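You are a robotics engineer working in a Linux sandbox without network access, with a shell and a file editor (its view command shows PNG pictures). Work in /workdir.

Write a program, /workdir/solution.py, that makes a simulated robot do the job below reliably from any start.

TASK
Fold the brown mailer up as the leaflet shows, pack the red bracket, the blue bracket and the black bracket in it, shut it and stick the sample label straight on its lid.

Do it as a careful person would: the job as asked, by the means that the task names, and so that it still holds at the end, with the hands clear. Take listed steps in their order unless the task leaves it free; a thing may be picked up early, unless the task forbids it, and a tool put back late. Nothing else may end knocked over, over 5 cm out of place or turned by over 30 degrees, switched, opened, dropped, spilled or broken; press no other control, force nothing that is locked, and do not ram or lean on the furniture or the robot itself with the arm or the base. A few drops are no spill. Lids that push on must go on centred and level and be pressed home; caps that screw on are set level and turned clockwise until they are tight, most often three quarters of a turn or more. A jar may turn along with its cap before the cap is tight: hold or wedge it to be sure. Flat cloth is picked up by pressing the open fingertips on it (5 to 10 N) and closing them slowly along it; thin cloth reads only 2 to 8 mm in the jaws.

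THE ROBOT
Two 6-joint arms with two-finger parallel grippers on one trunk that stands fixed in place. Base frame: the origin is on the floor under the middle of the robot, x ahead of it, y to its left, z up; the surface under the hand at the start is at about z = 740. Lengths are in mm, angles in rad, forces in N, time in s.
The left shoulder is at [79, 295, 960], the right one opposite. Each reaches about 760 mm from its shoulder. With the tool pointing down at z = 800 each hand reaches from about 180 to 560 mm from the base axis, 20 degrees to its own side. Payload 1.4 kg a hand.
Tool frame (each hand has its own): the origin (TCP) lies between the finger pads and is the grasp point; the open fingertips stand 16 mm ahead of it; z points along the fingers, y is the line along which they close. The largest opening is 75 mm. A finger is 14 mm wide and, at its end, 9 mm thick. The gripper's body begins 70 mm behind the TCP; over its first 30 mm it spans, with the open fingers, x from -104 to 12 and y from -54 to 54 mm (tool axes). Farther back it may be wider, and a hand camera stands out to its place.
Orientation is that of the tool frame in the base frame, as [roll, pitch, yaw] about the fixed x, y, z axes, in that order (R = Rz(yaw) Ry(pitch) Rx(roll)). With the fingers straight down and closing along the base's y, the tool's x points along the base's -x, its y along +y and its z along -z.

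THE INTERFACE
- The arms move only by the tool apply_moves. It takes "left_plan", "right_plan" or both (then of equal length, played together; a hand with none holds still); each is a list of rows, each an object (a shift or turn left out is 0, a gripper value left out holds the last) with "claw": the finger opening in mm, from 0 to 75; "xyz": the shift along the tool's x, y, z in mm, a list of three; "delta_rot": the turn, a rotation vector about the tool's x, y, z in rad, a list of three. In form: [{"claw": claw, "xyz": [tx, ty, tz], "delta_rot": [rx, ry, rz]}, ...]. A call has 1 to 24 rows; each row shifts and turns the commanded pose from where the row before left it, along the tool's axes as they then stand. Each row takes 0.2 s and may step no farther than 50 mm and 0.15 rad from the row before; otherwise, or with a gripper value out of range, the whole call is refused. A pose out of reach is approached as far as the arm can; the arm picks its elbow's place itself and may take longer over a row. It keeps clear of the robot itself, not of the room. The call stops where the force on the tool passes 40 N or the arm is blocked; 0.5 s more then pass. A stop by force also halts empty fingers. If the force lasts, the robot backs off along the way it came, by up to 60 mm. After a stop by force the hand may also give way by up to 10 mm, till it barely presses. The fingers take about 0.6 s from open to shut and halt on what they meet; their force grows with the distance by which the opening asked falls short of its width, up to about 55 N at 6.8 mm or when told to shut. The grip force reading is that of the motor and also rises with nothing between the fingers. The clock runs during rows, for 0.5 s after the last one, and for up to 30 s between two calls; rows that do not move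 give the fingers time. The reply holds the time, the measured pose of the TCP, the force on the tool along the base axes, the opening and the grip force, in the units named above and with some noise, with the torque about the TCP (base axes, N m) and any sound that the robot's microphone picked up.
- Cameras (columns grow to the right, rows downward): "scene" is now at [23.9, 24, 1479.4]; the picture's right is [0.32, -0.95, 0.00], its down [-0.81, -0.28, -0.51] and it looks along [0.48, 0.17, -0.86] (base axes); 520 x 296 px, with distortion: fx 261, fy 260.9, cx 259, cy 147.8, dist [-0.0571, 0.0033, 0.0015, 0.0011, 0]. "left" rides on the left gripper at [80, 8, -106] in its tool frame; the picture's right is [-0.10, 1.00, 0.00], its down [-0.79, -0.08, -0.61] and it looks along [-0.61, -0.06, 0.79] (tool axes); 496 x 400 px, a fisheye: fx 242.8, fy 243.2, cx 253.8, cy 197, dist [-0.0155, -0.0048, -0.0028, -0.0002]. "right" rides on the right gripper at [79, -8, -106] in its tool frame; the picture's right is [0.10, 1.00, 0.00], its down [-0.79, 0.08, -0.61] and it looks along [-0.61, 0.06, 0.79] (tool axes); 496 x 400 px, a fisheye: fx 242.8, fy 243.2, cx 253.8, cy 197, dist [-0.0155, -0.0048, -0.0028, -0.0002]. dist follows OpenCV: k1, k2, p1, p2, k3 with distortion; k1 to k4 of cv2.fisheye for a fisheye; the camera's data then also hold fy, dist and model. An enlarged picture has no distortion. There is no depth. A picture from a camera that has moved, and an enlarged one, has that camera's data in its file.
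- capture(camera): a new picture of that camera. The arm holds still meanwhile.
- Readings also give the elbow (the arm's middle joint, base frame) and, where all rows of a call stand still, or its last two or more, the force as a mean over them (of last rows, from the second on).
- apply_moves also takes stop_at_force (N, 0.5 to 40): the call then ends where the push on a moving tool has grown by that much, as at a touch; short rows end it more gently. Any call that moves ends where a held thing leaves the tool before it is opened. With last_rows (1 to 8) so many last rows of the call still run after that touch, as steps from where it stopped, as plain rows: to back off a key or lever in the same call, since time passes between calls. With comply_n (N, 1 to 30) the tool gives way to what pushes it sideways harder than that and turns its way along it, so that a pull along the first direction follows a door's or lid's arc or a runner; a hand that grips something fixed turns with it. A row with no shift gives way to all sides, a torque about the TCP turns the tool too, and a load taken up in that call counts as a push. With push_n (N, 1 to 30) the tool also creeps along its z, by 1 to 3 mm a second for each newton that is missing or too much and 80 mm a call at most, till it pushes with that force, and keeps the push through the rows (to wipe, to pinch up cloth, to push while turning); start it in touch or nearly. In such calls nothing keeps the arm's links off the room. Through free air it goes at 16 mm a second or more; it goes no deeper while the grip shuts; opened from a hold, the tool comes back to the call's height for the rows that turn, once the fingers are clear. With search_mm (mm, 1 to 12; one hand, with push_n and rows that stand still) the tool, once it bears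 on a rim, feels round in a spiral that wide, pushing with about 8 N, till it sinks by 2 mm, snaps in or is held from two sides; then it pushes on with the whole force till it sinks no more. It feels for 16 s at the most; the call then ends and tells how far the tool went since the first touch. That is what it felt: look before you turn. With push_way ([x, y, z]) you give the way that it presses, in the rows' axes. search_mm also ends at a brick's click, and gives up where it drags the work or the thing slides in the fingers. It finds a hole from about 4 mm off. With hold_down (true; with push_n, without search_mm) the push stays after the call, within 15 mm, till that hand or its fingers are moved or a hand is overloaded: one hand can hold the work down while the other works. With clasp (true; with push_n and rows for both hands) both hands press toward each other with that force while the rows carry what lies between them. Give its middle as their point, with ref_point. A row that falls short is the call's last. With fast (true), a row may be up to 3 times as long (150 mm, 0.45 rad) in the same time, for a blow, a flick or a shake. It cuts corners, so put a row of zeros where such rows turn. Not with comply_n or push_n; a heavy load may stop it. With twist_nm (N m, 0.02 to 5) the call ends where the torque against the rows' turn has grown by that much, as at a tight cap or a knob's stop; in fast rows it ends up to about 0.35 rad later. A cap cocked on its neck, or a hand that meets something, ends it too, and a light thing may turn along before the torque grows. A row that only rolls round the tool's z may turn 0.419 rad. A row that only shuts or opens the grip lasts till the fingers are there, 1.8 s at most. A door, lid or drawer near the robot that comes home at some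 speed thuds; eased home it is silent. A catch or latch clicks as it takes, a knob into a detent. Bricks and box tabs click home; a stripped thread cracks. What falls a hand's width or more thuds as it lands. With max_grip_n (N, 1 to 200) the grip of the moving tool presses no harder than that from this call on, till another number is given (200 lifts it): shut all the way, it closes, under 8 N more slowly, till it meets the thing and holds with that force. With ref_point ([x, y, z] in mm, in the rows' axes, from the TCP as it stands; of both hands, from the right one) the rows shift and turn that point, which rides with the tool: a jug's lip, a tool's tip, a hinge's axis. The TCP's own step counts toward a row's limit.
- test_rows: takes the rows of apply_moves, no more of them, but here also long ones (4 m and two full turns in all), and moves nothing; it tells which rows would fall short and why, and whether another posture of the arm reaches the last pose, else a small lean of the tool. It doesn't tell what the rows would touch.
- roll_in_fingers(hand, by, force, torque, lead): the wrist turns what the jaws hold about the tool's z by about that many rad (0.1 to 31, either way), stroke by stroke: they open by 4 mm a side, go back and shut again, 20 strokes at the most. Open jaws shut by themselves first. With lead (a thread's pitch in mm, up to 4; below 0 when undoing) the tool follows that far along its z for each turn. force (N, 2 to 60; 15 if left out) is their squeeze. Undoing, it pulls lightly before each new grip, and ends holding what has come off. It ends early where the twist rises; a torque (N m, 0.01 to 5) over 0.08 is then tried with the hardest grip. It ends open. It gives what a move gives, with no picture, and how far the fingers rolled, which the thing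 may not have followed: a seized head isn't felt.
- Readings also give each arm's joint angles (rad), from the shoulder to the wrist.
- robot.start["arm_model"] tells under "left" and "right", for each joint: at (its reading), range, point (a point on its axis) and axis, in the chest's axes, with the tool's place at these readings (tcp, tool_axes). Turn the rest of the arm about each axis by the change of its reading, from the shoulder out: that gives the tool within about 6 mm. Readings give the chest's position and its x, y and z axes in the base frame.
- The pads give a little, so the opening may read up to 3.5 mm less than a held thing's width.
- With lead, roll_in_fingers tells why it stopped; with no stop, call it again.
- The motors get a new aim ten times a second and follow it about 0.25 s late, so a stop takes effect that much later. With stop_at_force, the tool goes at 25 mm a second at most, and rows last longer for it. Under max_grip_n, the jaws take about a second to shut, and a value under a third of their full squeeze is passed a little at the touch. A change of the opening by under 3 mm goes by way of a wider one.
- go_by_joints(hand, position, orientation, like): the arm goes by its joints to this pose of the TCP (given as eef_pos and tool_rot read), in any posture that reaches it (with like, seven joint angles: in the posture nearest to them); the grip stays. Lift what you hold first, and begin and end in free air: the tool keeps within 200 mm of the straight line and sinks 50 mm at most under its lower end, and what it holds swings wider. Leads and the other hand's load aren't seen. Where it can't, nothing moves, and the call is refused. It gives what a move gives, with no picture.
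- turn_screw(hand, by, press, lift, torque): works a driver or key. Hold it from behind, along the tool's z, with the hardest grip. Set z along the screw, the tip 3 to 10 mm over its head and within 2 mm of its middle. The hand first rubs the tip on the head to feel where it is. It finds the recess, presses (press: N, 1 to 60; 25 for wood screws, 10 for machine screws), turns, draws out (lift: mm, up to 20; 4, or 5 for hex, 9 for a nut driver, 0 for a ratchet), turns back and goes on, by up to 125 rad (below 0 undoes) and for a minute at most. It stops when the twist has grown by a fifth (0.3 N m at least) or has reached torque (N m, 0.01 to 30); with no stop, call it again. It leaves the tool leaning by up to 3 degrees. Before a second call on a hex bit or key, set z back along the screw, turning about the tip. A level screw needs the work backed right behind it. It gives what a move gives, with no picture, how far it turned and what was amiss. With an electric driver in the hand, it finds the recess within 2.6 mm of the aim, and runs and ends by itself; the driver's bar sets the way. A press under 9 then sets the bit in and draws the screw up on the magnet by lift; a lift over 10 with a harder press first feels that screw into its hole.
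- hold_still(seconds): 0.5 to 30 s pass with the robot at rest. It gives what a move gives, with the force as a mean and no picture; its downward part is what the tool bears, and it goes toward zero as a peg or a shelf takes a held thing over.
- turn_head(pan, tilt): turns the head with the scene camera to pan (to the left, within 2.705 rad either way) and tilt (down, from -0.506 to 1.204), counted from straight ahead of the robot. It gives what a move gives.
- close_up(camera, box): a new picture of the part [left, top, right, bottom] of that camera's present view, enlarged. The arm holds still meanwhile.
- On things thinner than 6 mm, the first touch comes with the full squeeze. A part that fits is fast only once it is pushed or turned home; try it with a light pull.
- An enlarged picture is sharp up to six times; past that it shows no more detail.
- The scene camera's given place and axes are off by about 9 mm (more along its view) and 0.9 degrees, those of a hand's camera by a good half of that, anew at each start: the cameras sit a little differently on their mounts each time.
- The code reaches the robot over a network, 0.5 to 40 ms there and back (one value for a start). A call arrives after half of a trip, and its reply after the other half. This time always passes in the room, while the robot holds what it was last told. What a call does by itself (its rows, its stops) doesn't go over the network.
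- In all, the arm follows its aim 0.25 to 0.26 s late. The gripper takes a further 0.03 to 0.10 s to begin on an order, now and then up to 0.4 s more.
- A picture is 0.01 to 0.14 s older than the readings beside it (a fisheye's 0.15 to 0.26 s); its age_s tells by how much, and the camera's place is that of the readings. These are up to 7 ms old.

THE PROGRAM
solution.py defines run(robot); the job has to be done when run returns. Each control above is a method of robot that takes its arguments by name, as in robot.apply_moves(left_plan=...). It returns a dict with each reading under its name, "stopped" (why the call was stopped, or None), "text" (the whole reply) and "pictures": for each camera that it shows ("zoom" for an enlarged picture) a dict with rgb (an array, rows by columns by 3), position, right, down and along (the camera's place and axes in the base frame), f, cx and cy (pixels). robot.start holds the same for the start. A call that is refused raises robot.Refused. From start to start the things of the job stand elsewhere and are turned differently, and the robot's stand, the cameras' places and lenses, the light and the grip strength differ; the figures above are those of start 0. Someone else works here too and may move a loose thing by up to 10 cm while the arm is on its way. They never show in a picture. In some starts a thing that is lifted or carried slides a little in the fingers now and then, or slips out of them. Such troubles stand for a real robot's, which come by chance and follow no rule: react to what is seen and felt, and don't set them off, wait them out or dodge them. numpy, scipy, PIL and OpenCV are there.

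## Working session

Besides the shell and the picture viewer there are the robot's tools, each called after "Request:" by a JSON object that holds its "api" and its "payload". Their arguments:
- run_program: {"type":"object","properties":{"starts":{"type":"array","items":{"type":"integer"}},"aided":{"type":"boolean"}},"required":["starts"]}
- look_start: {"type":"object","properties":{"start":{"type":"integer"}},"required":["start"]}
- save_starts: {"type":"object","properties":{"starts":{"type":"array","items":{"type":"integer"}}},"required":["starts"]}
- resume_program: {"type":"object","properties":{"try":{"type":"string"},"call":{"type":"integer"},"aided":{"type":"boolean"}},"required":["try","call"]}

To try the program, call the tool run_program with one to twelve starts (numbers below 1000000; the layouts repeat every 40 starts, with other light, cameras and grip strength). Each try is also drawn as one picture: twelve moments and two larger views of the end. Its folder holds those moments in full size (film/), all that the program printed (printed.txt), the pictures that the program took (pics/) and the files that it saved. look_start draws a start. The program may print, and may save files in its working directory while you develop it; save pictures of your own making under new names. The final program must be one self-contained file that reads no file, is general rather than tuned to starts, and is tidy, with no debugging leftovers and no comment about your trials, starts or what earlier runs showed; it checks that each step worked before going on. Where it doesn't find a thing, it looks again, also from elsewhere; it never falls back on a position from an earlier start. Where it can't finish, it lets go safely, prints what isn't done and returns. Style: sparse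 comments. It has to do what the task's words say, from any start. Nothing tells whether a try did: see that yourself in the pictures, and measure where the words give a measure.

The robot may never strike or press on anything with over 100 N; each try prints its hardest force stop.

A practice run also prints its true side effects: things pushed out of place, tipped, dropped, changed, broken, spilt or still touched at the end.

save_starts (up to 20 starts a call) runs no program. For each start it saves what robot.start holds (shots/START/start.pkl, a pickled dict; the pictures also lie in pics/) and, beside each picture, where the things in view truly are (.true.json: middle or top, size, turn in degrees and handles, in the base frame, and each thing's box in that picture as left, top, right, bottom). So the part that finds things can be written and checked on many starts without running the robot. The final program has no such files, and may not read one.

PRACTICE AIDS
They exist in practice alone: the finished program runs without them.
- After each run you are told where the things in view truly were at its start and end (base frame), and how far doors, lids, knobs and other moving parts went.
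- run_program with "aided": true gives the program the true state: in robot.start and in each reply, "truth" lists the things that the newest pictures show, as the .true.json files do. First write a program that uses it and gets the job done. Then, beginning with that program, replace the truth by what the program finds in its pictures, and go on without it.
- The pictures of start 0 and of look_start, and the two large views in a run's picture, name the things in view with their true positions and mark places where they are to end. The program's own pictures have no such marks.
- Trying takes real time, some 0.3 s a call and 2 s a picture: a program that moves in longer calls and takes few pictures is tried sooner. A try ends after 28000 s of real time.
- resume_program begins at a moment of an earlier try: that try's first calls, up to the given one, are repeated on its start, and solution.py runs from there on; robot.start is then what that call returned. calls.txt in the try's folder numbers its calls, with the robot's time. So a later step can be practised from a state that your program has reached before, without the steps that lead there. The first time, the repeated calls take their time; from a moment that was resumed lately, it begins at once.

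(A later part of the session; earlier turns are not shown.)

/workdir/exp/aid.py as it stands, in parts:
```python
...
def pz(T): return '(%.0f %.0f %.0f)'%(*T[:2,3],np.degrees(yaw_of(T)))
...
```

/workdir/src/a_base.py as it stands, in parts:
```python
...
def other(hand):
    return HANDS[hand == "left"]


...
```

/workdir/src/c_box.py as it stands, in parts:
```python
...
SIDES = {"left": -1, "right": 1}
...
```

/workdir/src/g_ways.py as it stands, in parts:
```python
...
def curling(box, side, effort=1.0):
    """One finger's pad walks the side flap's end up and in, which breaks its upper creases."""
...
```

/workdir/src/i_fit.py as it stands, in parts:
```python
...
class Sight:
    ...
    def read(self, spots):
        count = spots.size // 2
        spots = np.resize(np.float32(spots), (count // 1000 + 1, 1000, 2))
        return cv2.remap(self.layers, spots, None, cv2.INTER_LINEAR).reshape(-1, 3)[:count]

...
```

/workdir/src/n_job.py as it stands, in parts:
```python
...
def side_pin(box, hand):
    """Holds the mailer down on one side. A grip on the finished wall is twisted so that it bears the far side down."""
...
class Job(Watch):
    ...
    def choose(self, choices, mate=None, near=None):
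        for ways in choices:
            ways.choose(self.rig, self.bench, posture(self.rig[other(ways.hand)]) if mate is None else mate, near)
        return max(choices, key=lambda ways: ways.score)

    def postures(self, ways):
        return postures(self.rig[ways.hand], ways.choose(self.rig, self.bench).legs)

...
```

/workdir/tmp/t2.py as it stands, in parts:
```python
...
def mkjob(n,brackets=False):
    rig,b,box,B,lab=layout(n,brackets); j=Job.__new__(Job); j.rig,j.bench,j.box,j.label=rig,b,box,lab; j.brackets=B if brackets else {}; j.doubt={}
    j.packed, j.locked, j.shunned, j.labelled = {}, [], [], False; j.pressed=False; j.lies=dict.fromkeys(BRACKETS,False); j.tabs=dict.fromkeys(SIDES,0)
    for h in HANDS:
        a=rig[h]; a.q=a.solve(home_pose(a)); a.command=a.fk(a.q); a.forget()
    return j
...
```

```bash
cd /workdir; cat exp/aid.py exp/dev.py lg.py tr.sh build.py
```

```text
NAMES={'front wall':'front','back wall':'back','lid':'lid','tuck':'tuck','tuck flap':'tuck','lid tuck':'tuck'}
for _s in SIDES: NAMES.update({_s+' outer wall':_s+' outer',_s+' wall top':_s+' top',_s+' inner wall':_s+' inner',_s+' front ear':_s+' front ear',_s+' back ear':_s+' back ear',_s+' lid wing':_s+' wing'})
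MINE=MINE+('Watch',)
def pz(T): return '(%.0f %.0f %.0f)'%(*T[:2,3],np.degrees(yaw_of(T)))
def sh(n): return ''.join(w[0] for w in n.split()) if ' ' in n else n
def tpose(t,z=TABLE): return flat(*t['centre'][:2],rad(t['yaw']),z)
_look=Watch.look
def _look2(self,camera,points=None,pad=8):
    v=_look(self,camera,points,pad); v.truth=getattr(self.rig,'truth',[]); v.arms={h:(a.pose,a.q.copy(),a.width) for h,a in self.rig.arms.items()}
    return v
Watch.look=_look2
def record(self,kind,views,**more):
    out=[dict(png=cv2.imencode('.png',v.pic['rgb'][...,::-1])[1].tobytes(),pic={k:x for k,x in v.pic.items() if k!='rgb'},cam=v.cam,camera=v.camera,tone=self.rig.eyes[v.camera].tone,robot=v.robot,truth=v.truth) for v in views]
    with open('obs.pkl','ab') as f: pickle.dump(dict(kind=kind,call=self.rig.ncalls,views=out,blocks=dict(self.bench.blocks),front=self.bench.front,gauge=getattr(self,'gauge',None),locked=list(self.locked),packed=list(self.packed),step=getattr(self,'step',''),**more),f)
def true_box(self,views):
    ang=dict(getattr(self,'true',self.box).angles); pose=None; tilt=0; seen=set()
    for v in views:
        for t in v.truth:
            n=t['name'].replace('brown mailer ','')
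            if 'now' in t and n in NAMES: ang[NAMES[n]]=t['now']; seen.add(NAMES[n])
            if t['name']=='brown mailer': pose=tpose(t); tilt=t['tilt']
    if pose is None: pose=self.box.pose
    else:
        if not hasattr(self,'gauge'): self.gauge=self.box.pose@inv(pose); print('gauge',at(self.gauge,pose[:3,3])-pose[:3,3],np.degrees(yaw_of(self.gauge)).round(1))
        pose=self.gauge@pose
    for n in ang:
        if n not in seen and self.doubt.get(n,0)>6: ang[n]=self.box.angles[n]
    b=Box(pose,ang); b.tilt=tilt; b.seen=seen
    return b
def telling(self,old,new,hand):
    d=distances(new.pose,old.pose); s=' '.join('%s=%.0f'%(sh(k),v) for k,v in new.angles.items() if abs(v-getattr(self,'said',{}).get(k,0))>2.5)
    self.said=dict(getattr(self,'said',{}),**{k:v for k,v in new.angles.items() if abs(v-getattr(self,'said',{}).get(k,0))>2.5})
    if s or d>4: print('   #%d'%self.rig.ncalls,(pz(new.pose)+' d%.0f'%d if d>4 else ''),'tilt%d'%new.tilt if new.tilt>2 else '',s)
def _observe(self,hand=None):
    views=self.views(hand); more=[]; b=true_box(self,views)
    for n in [n for n,d in self.doubt.items() if d>6][:4]:
        if n not in b.seen:
            x,y,z=b.cloud([n]).mean(0); self.rig.call('turn_head',pan=float(np.arctan2(y,x)),tilt=float(min(1.2,np.arctan2(1479-z,np.hypot(x,y)-30))))
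            more.append(self.look('scene')); b=true_box(self,views+more)
    if more: self.rig.call('turn_head',pan=0.1,tilt=1.035)
    record(self,'box',views,hand=hand,prior=(self.box.pose,dict(self.box.angles),dict(self.doubt)),true=(b.pose,b.angles,b.seen,b.tilt))
    telling(self,self.box,b,hand); self.true=b; self.box=Box(b.pose,b.angles); self.doubt={n:d for n,d in self.doubt.items() if n not in b.seen and d<24}
_real=Watch.observe
def _observe_un(self,hand=None):
    seen=[]; old,doubt=self.box,dict(self.doubt); self.look=lambda *b:(seen.append(Watch.look(self,*b)),seen[-1])[1]
    try: _real(self,hand)
    finally:
        del self.look
        new=self.box; new.tilt=0; err=''
        if any(v.truth for v in seen):
            self.box=old; b=self.true=true_box(self,seen); self.box=new; new.tilt=b.tilt
            err=' '.join('%s:%.0f/%.0f'%(sh(k),new.angles[k],b.angles[k]) for k in b.seen if abs(new.angles[k]-b.angles[k])>(7 if k.split()[-1] not in ('top','inner') else 14) and not (k.split()[0] in self.locked and 'wing' not in k))
            if distances(new.pose,b.pose)>6: err+=' pose%s'%pz(b.pose)
            record(self,'box',seen,hand=hand,prior=(old.pose,dict(old.angles),doubt),true=(b.pose,b.angles,b.seen,b.tilt))
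        else: record(self,'box',seen,hand=hand,prior=(old.pose,dict(old.angles),doubt),true=(new.pose,new.angles,set(),0))
        telling(self,old,new,hand)
        if err or len(seen)>3: print('   ERR#%d'%self.rig.ncalls,err,'%dviews'%len(seen) if len(seen)>3 else '')
Watch.observe=_observe_un if globals().get('UNAIDED') else _observe
_lol=Watch.label_on_lid
def _lol2(self):
    p=_lol(self); print('   label',None if p is None else '%s %.1f'%(p[:2,3].round(),np.degrees(wrap(yaw_of(p),np.pi)))); return p
Watch.label_on_lid=_lol2
_approach=Job.approach
def _approach2(self,make,mate=None,look=None):
    import traceback
    f=traceback.extract_stack()[-2].name
    try: w=_approach(self,make,mate,look)
    except Failed: print('   in',f); raise
    if w.room<4: print('   %s %s room %.0f'%(f,w.hand,w.room))
    return w
Job.approach=_approach2
_fp=Job.find_place
def _fp2(self,works,wishes=()):
    t=time.time(); p=_fp(self,works,wishes)
    print('   place',pz(p) if distances(p,self.box.pose)>1 else 'stay','%.0f'%self.rate(self.bench,works,p[None],-12)[0],['%.0f'%self.rate(self.bench,[w],p[None],-12)[0] for w in wishes],'%.0fs'%(time.time()-t)); return p
Job.find_place=_fp2
_pending=Job.pending
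def _pending2(self):
    what,step=_pending(self); self.step=step.__name__ if step else 'end'; self.nstep=getattr(self,'nstep',0)+1
    self.rig.last=None; dump(self,'s%d'%self.rig.ncalls,0)
    print('%s #%d %.0fs'%(self.step,self.rig.ncalls,time.time()-T0))
    if self.step in STOP or self.nfail>=MAXFAIL or self.nstep>STEPS: raise SystemExit
    return what,step
Job.pending=_pending2
_wd=Job.withdraw; Job.nfail=0
def _wd2(self):
    self.nfail+=1; print('   withdraw #%d'%self.rig.ncalls); self.rig.look('scene',zoom_box(self.rig,self.box.cloud(),30)); _wd(self)
Job.withdraw=_wd2
for _n in ('sight_bracket','sight_label'):
    def _w(self,*a,_f=getattr(Watch,_n),_n=_n):
        seen=[]; self.look=lambda *b: (seen.append(Watch.look(self,*b)),seen[-1])[1]
        try: p=_f(self,*a)
        finally: del self.look
        record(self,_n,seen,args=a,found=p); r=p
        if p is not None and _n=='sight_bracket':
            if p[1]: print('   lies',a[0])
            p=p[0]
        name=a[0]+' bracket' if _n=='sight_bracket' else 'sample label'; t=[t for t in seen[0].truth if t['name']==name]
        if p is None: print('   no',name,'in',seen[0].camera)
        elif t and hasattr(self,'gauge'):
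            e=inv(self.gauge@tpose(t[0],p[2,3]))@p; a=np.degrees(wrap(yaw_of(e),np.pi))
            if np.abs(e[:2,3]).max()>5 or abs(a)>10: print('   %s in %s off'%(name,seen[0].camera),e[:2,3].round(),a.round())
        return r
    setattr(Watch,_n,_w)
import sys,io
STEPS=globals().get('STEPS',99)
STOP=globals().get('STOP',()); MAXFAIL=globals().get('MAXFAIL',2)
def run(robot):
    global T0,print; T0=time.time()
    import builtins; print=lambda *a,**k: builtins.print(*a,**dict(dict(file=open('log.txt','a')),**k))
    try:
        if 'STATE' in globals():
            jobs=[undump(zlib.decompress(base64.b64decode(S)),robot) for S in STATE]
            job=min(jobs,key=lambda j:sum(np.abs(j.rig[h].q-np.array(robot.start[h+'_joint angles'])[JOINTS]).sum() for h in HANDS)); job.nfail=job.nstep=0; job.rig.ncalls0=job.rig.ncalls
            if 'prepare' in globals(): prepare(job)
        else:
            ROBOT[0]=robot; job=Job(robot); job.get_ready(); job.observe()
            if 'prepare' in globals(): prepare(job)
        job.work()
    except SystemExit: pass
    except Failed as e: print('GAVE UP',e)
    except Exception:
        import traceback; print(traceback.format_exc())
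def fine(job,names):
    import traceback
    f=Rig.go
    def go(self,hand,legs,step=6.0,turn=0.07,rest=1):
        st=[x.name for x in traceback.extract_stack()]
        if isinstance(legs,list) and any(n in st for n in names) and 'approach' not in st:
            for k,l in enumerate(legs): f(self,hand,l,step,turn,rest*(k==len(legs)-1))
        else: f(self,hand,legs,step,turn,rest)
    Rig.go=go
def trace(job,names,cams=None,tag=''):
    "prints after every move of these Job methods"
    import traceback
    for fn in ('move','grip','wait'):
        def w(self,*a,_f=getattr(Rig,fn),_fn=fn,**k):
            r=_f(self,*a,**k); st=[f for f in traceback.extract_stack() if f.name in names]
            if st and not any(f.name in ('travel','approach') for f in traceback.extract_stack()):
                hs=[h for h in HANDS if h in k or (_fn=='grip' and a[0]==h)] or [getattr(job,'lasthand','left')]; h=job.lasthand=hs[0]; A=self[h]; n=self.ncalls
                b=job.box
                if any(f.name in globals().get('SEEN',()) for f in traceback.extract_stack()): b=job.true=true_box(job,[job.look(h)])
                B=inv(b.pose); e=rotvec((B@A.pose)[:3,:3]@(B@A.aim)[:3,:3].T)
                print('#%d %s'%(n,_fn[0]),h[0],at(B@A.pose,TIP).round(),'err',(at(B@A.pose,TIP)-at(B@A.aim,TIP)).round(),np.degrees(e).round(),'w%.1f/%.0f g%.0f F%.0f'%(A.width,A.claw,A.squeeze,np.linalg.norm(A.force)),
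                      ' '.join('%s=%.0f'%(sh(k),b.angles[k]) for k in WATCHED if k in getattr(b,'seen',[]) and abs(b.angles[k])>2.5),'d%.0f t%d'%(distances(b.pose,job.box.pose),getattr(b,'tilt',0)),file=open('trace.txt','a'))
            return r
        setattr(Rig,fn,w)
import pickle, base64, zlib, time
np.set_printoptions(suppress=True,linewidth=200,precision=2)
_call=Rig.call
def _counted(self,name,**a):
    self.ncalls=getattr(self,'ncalls',0)+1
    r=_call(self,name,**a)
    odd=[l for l in r['text'].split('\n') if not l.startswith(('clock','left_','right_','chest','head pan','taken','stops so far')) and 'joints allow' not in l and 'times; it has' not in l]
    if odd or r['stopped']: print('  [%d]'%self.ncalls,' | '.join(odd).replace('; the commanded pose is now the measured one','').replace(', approached as far as the arm can','')[:200])
    if 'truth' in r: self.truth=r['truth']
    return r
Rig.call=_counted
def dump(obj,name,calls):
    class P(pickle.Pickler):
        def persistent_id(s,o):
            if o is ROBOT[0]: return 'robot'
            if isinstance(o,type) and o.__name__ in MINE: return o.__name__
    with open(name+'.state','wb') as f: P(f).dump(obj)
def undump(data,robot):
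    import io
    class U(pickle.Unpickler):
        def persistent_load(s,k): return robot if k=='robot' else globals()[k]
    ROBOT[0]=robot
    return U(io.BytesIO(data)).load()
ROBOT=[object()]; MINE=('Rig','Arm','Eye','Box','Bench','Job','View')
import sys,re
run=sys.argv[1]; a=int(sys.argv[2]) if len(sys.argv)>2 else 0; b=int(sys.argv[3]) if len(sys.argv)>3 else 99999
out='';n=0;last=None;rep=0
for l in open('runs/%s/log.txt'%(run if '_' in run else run.replace(':','_start'))):
    m=re.search(r'[#\[](\d+)',l); n=int(m[1]) if m and ('#' in l or l.strip().startswith('[')) else n
    if not a<=n<=b or 'held thing left' in l or l.startswith('gauge'): continue
    top=not l.startswith(' '); l=re.sub(r' +',' ',l.strip())
    for x,y in (('While trying to','WTT'),(r'stopped in row \d+ ',''),('the force on the tool passed its limit at 40 N.*','40N'),('; the commanded pose.*',''),(r'hand out of reach: row [\d, ]+\(row \d+: ',''),('the arm would meet the other arm','meet'),(r' \(1 is at the shoulder\)',''),(r'; short by ([\d.]+) mm.*',r' \1'),('leant on something, up to','leant'),('the ','')): l=re.sub(x,y,l)
    if l.startswith('['):
        key=re.sub(r'[\d.]+','',l)
        if key==last and 'click' not in l: rep+=1; continue
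        last=key
    if l.startswith('ERR'):
        key=re.sub(r'[\d.]+','',l)
        if key==globals().get('le'): continue
        le=key
    if l.startswith('#') and not re.search('=|tilt',l) and int(re.search(r' d(\d+)',l)[1])<10: continue
    if rep: out+='(x%d)'%(rep+1); rep=0
    out+=('\n' if top else '; ')+l[:130]
print('==',run,out)
awk -v a=$2 -v b=$3 '{n=substr($1,2)+0} n>=a && n<=b' runs/$1/trace.txt | sed 's/\[ */[/g; s/\. */ /g; s/ \]/]/g; s/-0\([] ]\)/0\1/g; s/ d0 t0//; s/  */ /g' | cut -c1-110
import sys,glob,base64,zlib
parts=sorted(glob.glob('src/[a-y]_*.py'))
s=''.join(open(p).read() for p in parts)
for extra in sys.argv[1:]:
    if extra.endswith('.state'): s+='\nSTATE=globals().get("STATE",[])+[%r]\n'%base64.b64encode(zlib.compress(open(extra,'rb').read())).decode()
    else: s+='\n\n'+open(extra).read()
open('solution.py','w').write(s)
compile(s,'solution.py','exec')
```

```bash
cd /workdir; sed -n 1,302p src/a_base.py | grep -n "" | sed -n 130,302p | cut -d: -f2-
```

```text
def read_pose(reply, hand):
    r = Rotation.from_euler("xyz", reply[hand + "_tool_rot"]).as_matrix()
    return frame(r, reply[hand + "_eef_pos"])


# ---------------------------------------------------------------- arms

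WRIST = vec(-44, 0, -166.3)
JOINTS = [0, 1, 3, 4, 5, 6]
MASSES = vec(0, 1.4, 1.0, 0.45, 0.4, 0.7)
GIVE = vec(0, 0.00075, 0.0003, 0.0055, 0.007, 0)  # unread bending, rad per N m
SOFT = 1 / vec(80, 80, 80, 10.5, 10, 10)  # the motors' yield, rad per N m
DRAG = vec(2.5, 7, 4, 4, 6, 4.5) / 1000  # how far friction makes each joint trail, rad
CROOK = np.arctan2(60, 245)
TIP = vec(1, 0, 16)


class Arm:
    """Kinematics. `error` holds the joints' offsets from their readings, then the shoulder's misplacement."""

    def __init__(self, hand, start):
        model = start["arm_model"][hand]
        chest = np.array(start["chest position"], float)
        self.hand = hand
        self.side = 1 if hand == "left" else -1
        self.points = np.array(model["point"])[JOINTS] + chest
        self.axes = unit(np.array(model["axis"])[JOINTS])
        self.twists = [np.r_[np.c_[np.cross(np.eye(3), a), np.cross(p, a)], np.zeros((1, 4))]
                       for p, a in zip(self.points, self.axes)]
        self.zero = np.array(model["at"])[JOINTS]
        self.limits = np.array(model["range"])[JOINTS]
        axes = Rotation.from_matrix(np.array(model["tool_axes"]).T).as_matrix()
        self.tool = frame(axes, model["tcp"] + chest)
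        self.error = np.zeros(11)
        self.command = read_pose(start, hand)
        self.astray = 0.0
        self.claw, self.contact = 75.0, TIP
        self.bias = np.zeros(6)
        self.want = self.push = np.zeros(6)
        self.note(start)
        self.forget()

    def forget(self):
        """Takes where the arm is for where it should be."""
        self.aim, self.want, self.push = self.pose, self.q, np.zeros(3)
        self.trend = self.lag = np.zeros(6)

    def note(self, reply):
        self.q = np.array(reply[self.hand + "_joint angles"])[JOINTS]
        self.lag = (self.want - self.q) * self.push.any()
        self.read = read_pose(reply, self.hand)
        self.force = np.array(reply[self.hand + "_wrist_force"])
        self.width, self.squeeze = reply[self.hand + "_width"], reply[self.hand + "_grip_force"]

    def links(self, q):
        t, out = np.eye(4), []
        for twist, d in zip(self.twists, (q - self.zero).T[..., None, None]):
            t = t @ (np.eye(4) + np.sin(d) * twist + (1 - np.cos(d)) * (twist @ twist))
            out.append(t)
        return out

    def fk(self, q):
        return self.links(q)[-1] @ self.tool

    def ik(self, goal):
        """Joint angles for one pose or a stack of them; nan beyond reach."""
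        x, y, z, p = np.moveaxis(goal[..., :3, :], -1, 0)
        wrist = p + WRIST[0] * x + WRIST[2] * z - self.points[0] * (1, 1, 0) - self.points[1] * Z
        bearing = np.arctan2(wrist[..., 1], wrist[..., 0])
        out = np.stack([np.cos(bearing), np.sin(bearing), 0 * bearing], -1)
        pitch = np.arctan2(dot(z, out), z[..., 2]) % (2 * np.pi)
        r, h = dot(wrist, out) - 20 - 74 * np.sin(pitch), wrist[..., 2] - 74 * np.cos(pitch)
        upper, fore = 264.0, np.hypot(60, 245)
        with np.errstate(invalid="ignore"):
            elbow = np.arccos((r * r + h * h - upper ** 2 - fore ** 2) / (2 * upper * fore))
        shoulder = np.arctan2(r, h) - np.arctan2(fore * np.sin(elbow), upper + fore * np.cos(elbow))
        across = np.cos(pitch)[..., None] * out - np.sin(pitch)[..., None] * Z
        return np.stack([-self.side * bearing, shoulder, elbow + CROOK, pitch - shoulder - elbow - CROOK,
                         np.arccos(np.clip(-self.side * dot(z, np.cross(Z, out)), -1, 1)),
                         self.side * np.arctan2(dot(y, across), dot(x, across))], -1)

    def margin(self, q):
        return np.nan_to_num(np.minimum(q - self.limits[:, 0], self.limits[:, 1] - q).min(-1), nan=-1)

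    def sag(self, q):
        """The joints' unread bending under the arm's weight; left out for a stack of postures."""
        if q.ndim > 1:
            return 0
        links = self.links(q)
        p = np.array([at(l, p) for l, p in zip(links, self.points)])
        axes = np.array([l[:3, :3] @ a for l, a in zip(links, self.axes)])
        centres = np.array([p[0], (p[1] + p[2]) / 2, (p[2] + p[3]) / 2, p[4], p[5],
                            at(links[-1] @ self.tool, (-40, 0, -90))])
        moments = np.cumsum((MASSES[:, None] * centres)[::-1], 0)[::-1] - np.cumsum(MASSES[::-1])[::-1, None] * p
        return GIVE * 9.81e-3 * (moments[:, 0] * axes[:, 1] - moments[:, 1] * axes[:, 0])

    def shoulder(self, error):
        return frame(p=error[6:9]) @ hinge(self.points[0], (error[9], error[10], 0), 1)

    def truly(self, q, error=None, sag=None):
        error = self.error if error is None else error
        return self.shoulder(error) @ self.fk(q + error[:6] + (self.sag(q) if sag is None else sag))

    def solve(self, goal):
        """Joint readings that put the tool truly at goal."""
        q = self.ik(inv(self.shoulder(self.error)) @ goal)
        return q - self.error[:6] - self.sag(q)

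    def strain(self, q, force):
        """How far the command has to lead each joint for the tips to press with a force."""
        links = self.links(q)
        tip = links[-1] @ self.tool @ np.r_[self.contact, 1]
        return SOFT / 1000 * np.stack([dot(l[..., :3, :3] @ a, np.cross((tip - l @ np.r_[p, 1])[..., :3], force))
                                       for l, a, p in zip(links, self.axes, self.points)], -1)

    def stretch(self, a, b):
        """The gap between two postures. Much beyond 1, the robot takes the arm for blocked."""
        d = self.fk(a) - self.fk(b)
        return np.maximum(np.linalg.norm(d[..., :3, 3], axis=-1) / 96, np.linalg.norm(d[..., :3, :3], axis=(-2, -1)) / 0.395)

    def order(self, goal, push):
        """The next pose to command so that the tool is at goal while its tips press with push (N)."""
        q = self.solve(goal)
        if self.margin(q) < 0:
            raise Failed("a pose is out of the %s arm's reach" % self.hand)
        self.trend = np.clip(self.trend + (q - self.want) / 0.004, -1, 1)
        self.aim, self.want, self.push = goal, q, push
        lead = DRAG * self.trend - self.bias
        if push.any():
            more = self.strain(q, push)
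            full = self.stretch(q, q + more)
            lagging = max(self.stretch(q - self.lag, q + more) - full, 0)
            lead = lead + more * min(1, np.clip(1.13 - lagging, 0.5, 1) / full)
        return self.fk(np.clip(q + lead, self.limits[:, 0] + 0.015, self.limits[:, 1] - 0.015))

    @property
    def pose(self):
        return self.truly(self.q)


# ---------------------------------------------------------------- cameras

def camera_pose(pic):
    axes = np.column_stack([pic["right"], pic["down"], pic["along"]])
    return frame(Rotation.from_matrix(axes).as_matrix(), pic["position"])


def pixels(pic, q):
    x, y, z = q[..., 0], q[..., 1], q[..., 2]
    if pic.get("model") == "fisheye":
        r = np.hypot(x, y) + 1e-9
        th = np.arctan2(r, z)
        s = th * np.polyval(np.r_[pic["dist"][::-1], 1], th * th) / r
        u, v = x * s, y * s
    else:
        u, v = x / np.maximum(z, 1), y / np.maximum(z, 1)
        if pic.get("model") == "radial":
            k1, k2, p1, p2, k3 = pic["dist"]
            r2 = np.minimum(u * u + v * v, 3)
            s = 1 + r2 * (k1 + r2 * (k2 + r2 * k3))
            u, v = (u * s + 2 * p1 * u * v + p2 * (r2 + 2 * u * u),
                    v * s + p1 * (r2 + 2 * v * v) + 2 * p2 * u * v)
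    return np.stack([pic["cx"] + pic["f"] * u, pic["cy"] + pic.get("fy", pic["f"]) * v], -1)


def project(pic, cam, points):
    return pixels(pic, at(inv(cam), points))


def sample(image, uv):
    return map_coordinates(image, [uv[..., 1], uv[..., 0]], order=1, cval=np.nan)
```

```bash
cd /workdir; for s in 46 44 56 52; do python3 lg.py 129:$s | grep -A3 close_side | head -8 | cut -c1-700; done; cat exp/off.py tmp/t2.py
```

```text
close_side #345 678s; place (400 105 -90) 22 ['22', '10'] 46s; #348 lfe=-9; #360 lw=3; #379 front=83 lfe=84; #390 back=81 lo=0 lbe=88
WTT close sides: a side flap stays flat; withdraw #421; #433 lt=-4 li=3 rt=-3 ri=3
close_side #438 1003s; place stay 23 [] 3s; #465 lt=40 li=12; #468 lt=38; #479 lo=41 lt=14 ro=3; ERR#479 lt:14/29; #482 lbe=93; ERR#482 lt:13/29 li:12/-2; #493 front=86; #528 (406 102 -88) d11 back=84 lo=52 lt=31 li=64 lbe=89; #536 lt=36 li=62
close_side #536 1237s; place stay 20 [] 1s; #581 lt=24 li=73 lbe=83; #589 front=83
close_side #589 1332s; place stay 17 [] 1s; #592 lt=27; #599 lbe=80; #634 lt=33 li=65; ERR#634 lbe:79/88; #642 lt=38 li=61
close_side #642 1434s; place stay 16 [] 1s; #686 lt=30 li=69; #694 lt=37 li=65 lbe=78
close_side #694 1535s; place stay 15 [] 1s; #739 (413 99 -82) d9 lt=31 li=69; #747 lt=36 li=66
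close_side #747 1630s; place stay 11 [] 2s; #792 lt=34 lw=-0; #800 lt=37
close_side #332 666s; place (460 180 -80) 25 ['25', '-99'] 55s; #335 lbe=-10; #348 back=82; #352 lw=3; #367 tuck=3 lfe=83; #378 lbe=89; #389 lt=3
WTT close sides: a side flap stays flat; withdraw #409; #421 lt=0
close_side #427 1002s; place stay 16 [] 3s
WTT close sides: a side flap stays flat; withdraw #465; #477 front=79 li=3; #483 rt=3
close_side #483 1154s; place stay 18 [] 1s; #501 lt=38 li=10; #515 lo=38 lt=25 li=4; #529 front=85; [547] heard: click, click; #550 lo=89 lt=74 li=108; ERR#550 lfe:82/90; #559 lt=79 li=99 lfe=90
close_side #559 1302s; place (420 205 -100) 14 [] 92s; #608 lw=-0; pin left room -2; [612] left forearm leant 7 N(x3); #616 (417 199 -104) d12(x9); #628 rfe=85(x3); #632 back=85(x2); tuck_ear right room 2(x6); #640 rbe=91(x7); #650 rt=5 ri=-3(x2); #653 rt=2 ri=-0(x6); #660 rt=42 ri=12(x2); #663 rt=47 ri=8(x10); #674 ro=38 rt=31 ri=-3(x2); #677 rbe=94(x11); #689 front=90 rbe=91(x33); #727 ro=52 rt=41 ri=63 rfe=88 rbe=87(x2); [729] left arm can't take that pose from this posture 0.0
close_side #736 1742s; place (420 80 -80) 15 [] 6s; #739 front=95 ri=66; #750 (414 83 -80) d7 front=91 rbe=85; #753 ri=63; #761 lid=3 ro=57 rt=47 ri=67; in square
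WTT close sides: right hand has no room; withdraw #761; #773 (410 86 -79) d7 ro=54 rt=42 ri=77 rbe=88 rw=-4; #778 rw=-6
close_side #229 425s; place (440 205 -100) 8 ['-68', '8'] 40s; #232 lfe=-8 rt=-3 ri=-3; #243 back=81; #246 lt=-1; tuck_ear right room 3; #261 rfe=85; tuck_ear right room 4; #273 rbe=88; #283 rt=1; #293 front=82 li=-4; #296 rt=4; #303 lo=6
WTT close sides: a side flap stays flat; withdraw #303; #315 lo=2 rt=-1 ri=1; #320 back=79 lt=4 li=-8
close_side #320 761s; place stay 10 [] 1s; #337 rt=5 ri=-5; #357 ro=3 rt=39 ri=15; #360 rt=43; #371 back=83 ro=32 rt=41 ri=-4; #374 ri=-7; #385 front=85 rfe=80; [404] heard: click, click; #407 (448 210 -100) d6 lid=3 lbe=-14 ro=91 rt=104 ri=82 rfe=85; ERR#407 ri:82/98 rt:104/81; #415 back=86 lbe=-10 rt=80 ri=100 rfe=90
close_side #415 1014s; place (440 105 -90) 19 [] 14s; #429 lid=0; #432 lt=7 rbe=91; #448 lfe=79; tuck_ear left room 2; #460 li=-5 lbe=86; #471 lt=40 li=11; #485 lo=35 lt=34 li=-1; #488 lt=36 li=-4; [503] heard: click, click; #506 (446 105 -91) d5 lo=90 lt=77 li=108; ERR#506 lfe:81/90; #514 (441 107 -89) d7 lt=79 li=99 lfe=90 lbe=90 rt=83 ri=103
pack #514 1278s; place (420 80 -90) 21 ['4'] 7s; #520 rfe=87; carry right room 4; #542 lid=4
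pack #555 1350s; #568 lw=3
pack #580 1388s
close_side #306 614s; place (440 155 -100) 18 ['-51', '18'] 58s; #309 lo=3; #320 back=83; #323 lw=4; #338 front=82 rfe=83; tuck_ear right room 3; #350 lbe=-13 rbe=89; [355] (right hand): 40N
WTT close sides: (right hand): 40N; withdraw #356; #368 (447 178 -102) d24 li=8 rt=-2 ri=2 rw=-4
close_side #373 879s; place stay 23 [] 3s; #394 front=79; #401 ri=-1; #411 lbe=-10
WTT close sides: a side flap stays flat; withdraw #411; #429 li=4 ri=3
close_side #429 1081s; place stay 24 [] 1s; #440 lbe=-15; #447 front=75 rt=1 ri=-0; #450 lbe=-12
WTT close sides: a side flap stays flat; withdraw #467; #479 li=8 rt=-3 rw=-7
close_side #485 1229s; place stay 25 [] 1s; #489 lo=0; #496 lbe=-16; #506 lbe=-11 rt=0; #513 ro=3 rt=37 ri=15; #527 ro=37 rt=29 ri=-2; #530 rbe=94; #541 front=85 ro=32 rw=-4; #552 front=69 back=80 rfe=74 rbe=89; #589 (464 218 -103) d40 lo=3 lw=1 rt=51 rfe=83; ERR#589 4views; #599 lt=-6 li=5 ro=24 rt=54
close_side #599 1483s; place (440 130 -100) 22 [] 1s; #617 ri=-5; #620 rw=-7; #627 rbe=94; #638 front=86; #650 front=69 back=73 lfe=-4 rbe=90; #684 front=73 ro=54 rt=49 ri=49; #692 tuck=3 rbe=86
import glob,base64,zlib,types,pickle,time
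for _p in sorted(glob.glob('/workdir/src/[a-y]_*.py')): exec(open(_p).read())
np.set_printoptions(suppress=True,linewidth=200,precision=2)
LAY=pickle.load(open('/workdir/tmp/lay.pkl','rb')); EDGE=pickle.load(open('/workdir/tmp/edge.pkl','rb'))
def layout(n,brackets=False):
    rig=Rig(types.SimpleNamespace(start=pickle.load(open('/workdir/shots/%d/start.pkl'%n,'rb'))))
    L,E=LAY[n],EDGE[n]; P=lambda t,z=TABLE: flat(*t['centre'][:2],rad(t['yaw']),z)
    b=Bench(); b.front=E['front']; lab=P(L['sample label'],815)
    b.put('feeder',lab,(-60,60),(-18,102),(-75,2)); b.put('label',lab,(-32,32),(-42,40),(-8,8))
    t=E['tray']; b.put('tray',np.eye(4),t[:2],t[2:],(700,782))
    b.put('wall',np.eye(4),(0,1200),(t[3]+850,1500),(600,1600)); b.put('leaflet',np.eye(4),(b.front+425,1500),(-900,900),(600,1600))
    B={c:P(L[c+' bracket']) for c in ('red','blue','black')}
    if brackets:
        for c,p in B.items(): b.put(c,p,(-12,12),(-33,33),(0,36))
    return rig,b,Box(P(L['brown mailer'])),B,lab
def pz(T): return '(%3.0f %4.0f %4.0f)'%(*T[:2,3],np.degrees(yaw_of(T)))
exec(open('/workdir/exp/dev.py').read())
def load(p): return undump(open(p,'rb').read(),None)
def sheet(ims,cols,scale=1,name='tmp/m.png'):
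    h=max(i.shape[0] for i in ims); w=max(i.shape[1] for i in ims); o=np.zeros((h*-(-len(ims)//cols),w*cols,3),np.uint8)
    for k,i in enumerate(ims): o[k//cols*h:k//cols*h+i.shape[0],k%cols*w:k%cols*w+i.shape[1]]=i
    cv2.imwrite('/workdir/'+name,cv2.resize(o[...,::-1],None,fx=scale,fy=scale,interpolation=cv2.INTER_AREA))
def asview(g,pic,cam='scene'):
    e=g.eyes[cam]; v=View(e.corrected(pic),camera_pose(pic)@nudge(e.error),e.tone); v.raw=pic; v.camera=cam; return v
def why(rig,b,w,steps=None,top=3,mate=None):
    steps=steps or w.steps; arm=rig[w.hand]; out={}
    for poses,claw,cloud,touched,_ in steps:
        q=arm.solve(poses); bl=balls(arm,poses); hp=spread(poses,hand_points(claw))
        d={'reach':reach(arm,poses),'trunk':(trunk_gap(bl)-RADII).min(1),'own':elbow_room(poses,claw,cloud,touched)}
        for n in b.blocks:
            if n in w.but: continue
            o=Bench(); o.blocks={n:b.blocks[n]}; d[n]=np.minimum(o.distance(hp,4),np.nan_to_num(o.distance(np.nan_to_num(bl[:,LINKS]),RADII[LINKS]+4)))
        if mate is not None: d['mate']=apart(bl,mate)-22
        for k,v in d.items(): out[k]=np.minimum(out.get(k,99),np.nan_to_num(v,nan=-99))
    tot=np.min(list(out.values()),0)
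    print('   reachable',(out['reach']>0).sum(),'of',len(tot))
    for k in np.argsort(-tot)[:top]:
        p=steps[min(1,len(steps)-1)][0][k]
        print('   ',k,{n:int(v[k]) for n,v in out.items() if v[k]<10},'z',p[:3,2].round(2),'x',p[:3,0].round(2))
exec(open('/workdir/exp/aid.py').read().split('_look=Watch.look')[0])
def obs(run):
    out=[]
    with open('/workdir/runs/%s/obs.pkl'%run,'rb') as f:
        while True:
            try: out.append(pickle.load(f))
            except EOFError: return out
def mkview(d):
    pic=dict(d['pic'],rgb=cv2.imdecode(np.frombuffer(d['png'],np.uint8),1)[...,::-1].copy()); v=View(pic,d['cam'],d['tone']); v.robot=d['robot']; v.camera=d['camera']; v.truth=d['truth']; return v
exec(open('/workdir/exp/off.py').read())
import sys
def mkjob(n,brackets=False):
    rig,b,box,B,lab=layout(n,brackets); j=Job.__new__(Job); j.rig,j.bench,j.box,j.label=rig,b,box,lab; j.brackets=B if brackets else {}; j.doubt={}
    j.packed, j.locked, j.shunned, j.labelled = {}, [], [], False; j.pressed=False; j.lies=dict.fromkeys(BRACKETS,False); j.tabs=dict.fromkeys(SIDES,0)
    for h in HANDS:
        a=rig[h]; a.q=a.solve(home_pose(a)); a.command=a.fk(a.q); a.forget()
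    return j
if __name__=='__main__':
  for n in map(int,sys.argv[1:]):
    j=mkjob(n); t=time.time(); s='%2d e%d '%(n,j.bench.front); R=lambda w,p: j.rate(j.bench,[w],p[None],-12)[0]
    j.box=j.box.bent({'front':25}); f,bk=front_work(j.box),back_work(j.box); p=j.find_place([f],[bk]); s+='F%s %.0f %.0f'%(pz(p),R(f,p),R(bk,p))
    j.box=Box(p,{'front':52}); w=sweeping(j.box,'left'); m=j.postures(w); pin=j.choose([wall_pin(j.box,'right')],m); w2=j.choose([sweeping(j.box,'left')],j.postures(pin) if 0 else balls(j.rig['right'],np.r_[[pin.legs[1][0]],told(j.rig['right'],pin.legs[1][0][None],-18*Z[None])[0]]))
    s+=' [%.0f %.0f]'%(pin.room,w2.room)
    j.box=Box(p,{'front':84}); bk=back_work(j.box); p=j.find_place([bk]); s+=' B%s %.0f'%(pz(p),R(bk,p))
    j.box=Box(p,{'front':84,'back':84}); ws=[side_work(j.box,[x]) for x in SIDES]; p=j.find_place([side_work(j.box,list(SIDES))],ws); s+=' S%s %.0f %.0f'%(pz(p),R(ws[0],p),R(ws[1],p))
    print(s,'%.0fs'%(time.time()-t),flush=True)
```

```bash
cd /workdir; cat > tmp/c1.py <<'E'
exec(open('/workdir/tmp/t2.py').read().split("if __name__")[0])
for n in range(40):
    j=mkjob(n,True); s='%2d %s '%(n,pz(j.box.pose))
    for side in SIDES:
        w=j.choose([curling(j.box,side)]); 
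        p=j.choose([side_pin(j.box,other(side))],j.postures(w)) if w.room>-5 else None
        s+=' %s %.0f %s'%(side,w.room,'%.0f'%p.room if p else '-')
    print(s,flush=True)
E
OMP_NUM_THREADS=1 python3 tmp/c1.py; bash tr.sh 129_start44 378 505 | head -70
```

```text
 0 (455 314 -106)  left 27 -15 right -99 -
 1 (345 305 -87)  left 10 15 right 14 24
 2 (447 358 -94)  left 15 -99 right -99 -
 3 (495 240 34)  left -99 - right -99 -
 4 (465 251 -92)  left 44 9 right 17 25
 5 (407 179 -103)  left 44 27 right 19 25
 6 (451 53 -86)  left 44 25 right 22 25
 7 (503 136 -20)  left 12 4 right -99 -
 8 (417 227 -102)  left 44 25 right 21 25
 9 (477 277 -74)  left 44 -10 right -99 -
10 (409 98 -73)  left 13 25 right 12 25
11 (323 171 -112)  left 44 14 right -17 -
12 (531 77 11)  left -99 - right -99 -
13 (378 186 -81)  left 20 25 right 20 25
14 (427 281 -118)  left 44 8 right -13 -
15 (405 302 -69)  left 13 2 right 4 25
16 (478 246 -131)  left -18 - right -99 -
17 (479 167 -66)  left 19 17 right 7 24
18 (419 288 -78)  left 44 6 right 26 23
19 (438 272 53)  left -99 - right -99 -
20 (326 261 -81)  left -17 - right 15 24
21 (491 282 18)  left -99 - right -99 -
22 (376 210 -119)  left 44 24 right -12 -
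23 (315 187 -85)  left -99 - right 11 11
24 (501 293 -87)  left 44 -99 right -99 -
25 (445 152 -15)  left -99 - right -99 -
26 (359 222 -115)  left 44 21 right -17 -
27 (505 308 -86)  left 44 -99 right -99 -
28 (420 157 -74)  left 26 25 right 18 25
29 (486 194 18)  left -99 - right -99 -
30 (429 249 -115)  left 25 11 right 22 24
31 (462 99 10)  left -99 - right -99 -
32 (440 287 -79)  left 44 2 right 15 25
33 (400 306 -115)  left 28 6 right -19 -
34 (514 278 41)  left -99 - right -99 -
35 (448 314 -90)  left 44 -10 right -99 -
36 (458 269 -71)  left 44 -4 right 8 25
37 (501 258 -85)  left 44 -6 right 4 24
38 (404 88 -58)  left -99 - right -10 -
39 (395 105 -8)  left -99 - right -99 -
#385 m l [-120 -3 53] err [9 1 1] [0 -1 0] w26 0/26 g0 F2 
#386 w l [-120 -3 53] err [9 1 1] [0 -1 0] w26 0/26 g0 F2 
#387 m l [-163 -5 107] err [1 0 0] [0 0 0] w71 9/72 g0 F5 
#395 m l [-119 -5 52] err [10 -1 0] [0 -2 -1] w26 1/26 g0 F3 
#396 w l [-119 -5 52] err [10 -1 0] [0 -2 -1] w26 1/26 g0 F2 
#397 m l [-164 -6 107] err [0 -1 1] [0 0 0] w71 7/72 g0 F2 
#405 m l [-117 -2 53] err [12 2 1] [0 -2 -1] w25 3/26 g0 F1 
#406 w l [-117 -2 53] err [12 2 1] [0 -2 -1] w25 3/26 g0 F2 
#407 m l [-163 -5 108] err [1 0 2] [0 0 0] w71 9/72 g0 F1 
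#433 m r [77 -21 16] err [1 -2 -1] [-1 0 0] w35 5/36 g0 F2 
#434 m r [70 -17 11] err [0 3 4] [0 0 0] w35 5/36 g0 F7 
#435 m r [72 -19 5] err [2 1 -2] [0 -1 0] w35 8/36 g0 F15 
#441 m l [-122 -3 53] err [7 1 1] [0 -1 -1] w26 1/26 g0 F2 
#442 w l [-122 -3 53] err [7 1 1] [0 -1 -1] w26 1/26 g0 F2 
#443 m l [-163 -4 107] err [1 1 1] [0 0 0] w72 1/72 g0 F3 
#451 m l [-118 -2 54] err [11 2 2] [1 -2 -1] w26 0/26 g0 F1 
#452 w l [-118 -3 53] err [12 1 1] [0 -2 -1] w26 0/26 g0 F1 
#453 m l [-162 -5 107] err [3 1 1] [0 0 0] w71 9/72 g0 F6 
#461 m l [-117 -4 54] err [12 1 2] [0 -2 -1] w25 8/26 g0 F1 
#462 w l [-117 -4 53] err [12 0 1] [0 -2 -1] w25 8/26 g0 F1 
#463 m l [-163 -6 105] err [1 -1 -1] [0 0 0] w72 2/72 g0 F2 
#489 m r [63 -21 17] err [-2 -2 1] [-1 0 0] w35 7/36 g0 F4 
#490 m r [59 -17 12] err [1 3 5] [0 0 0] w35 7/36 g0 F6 
#491 m r [61 -18 4] err [3 2 -3] [0 -2 0] w35 7/36 g0 F15 
#497 m l [-133 -3 53] err [-4 2 1] [0 1 0] w26 0/26 g2 F2 
#498 w l [-132 -3 53] err [-3 1 1] [0 1 0] w25 9/26 g1 F3 
#499 m l [-166 -5 107] err [-2 1 1] [0 0 0] w72 5/72 g0 F2 
```

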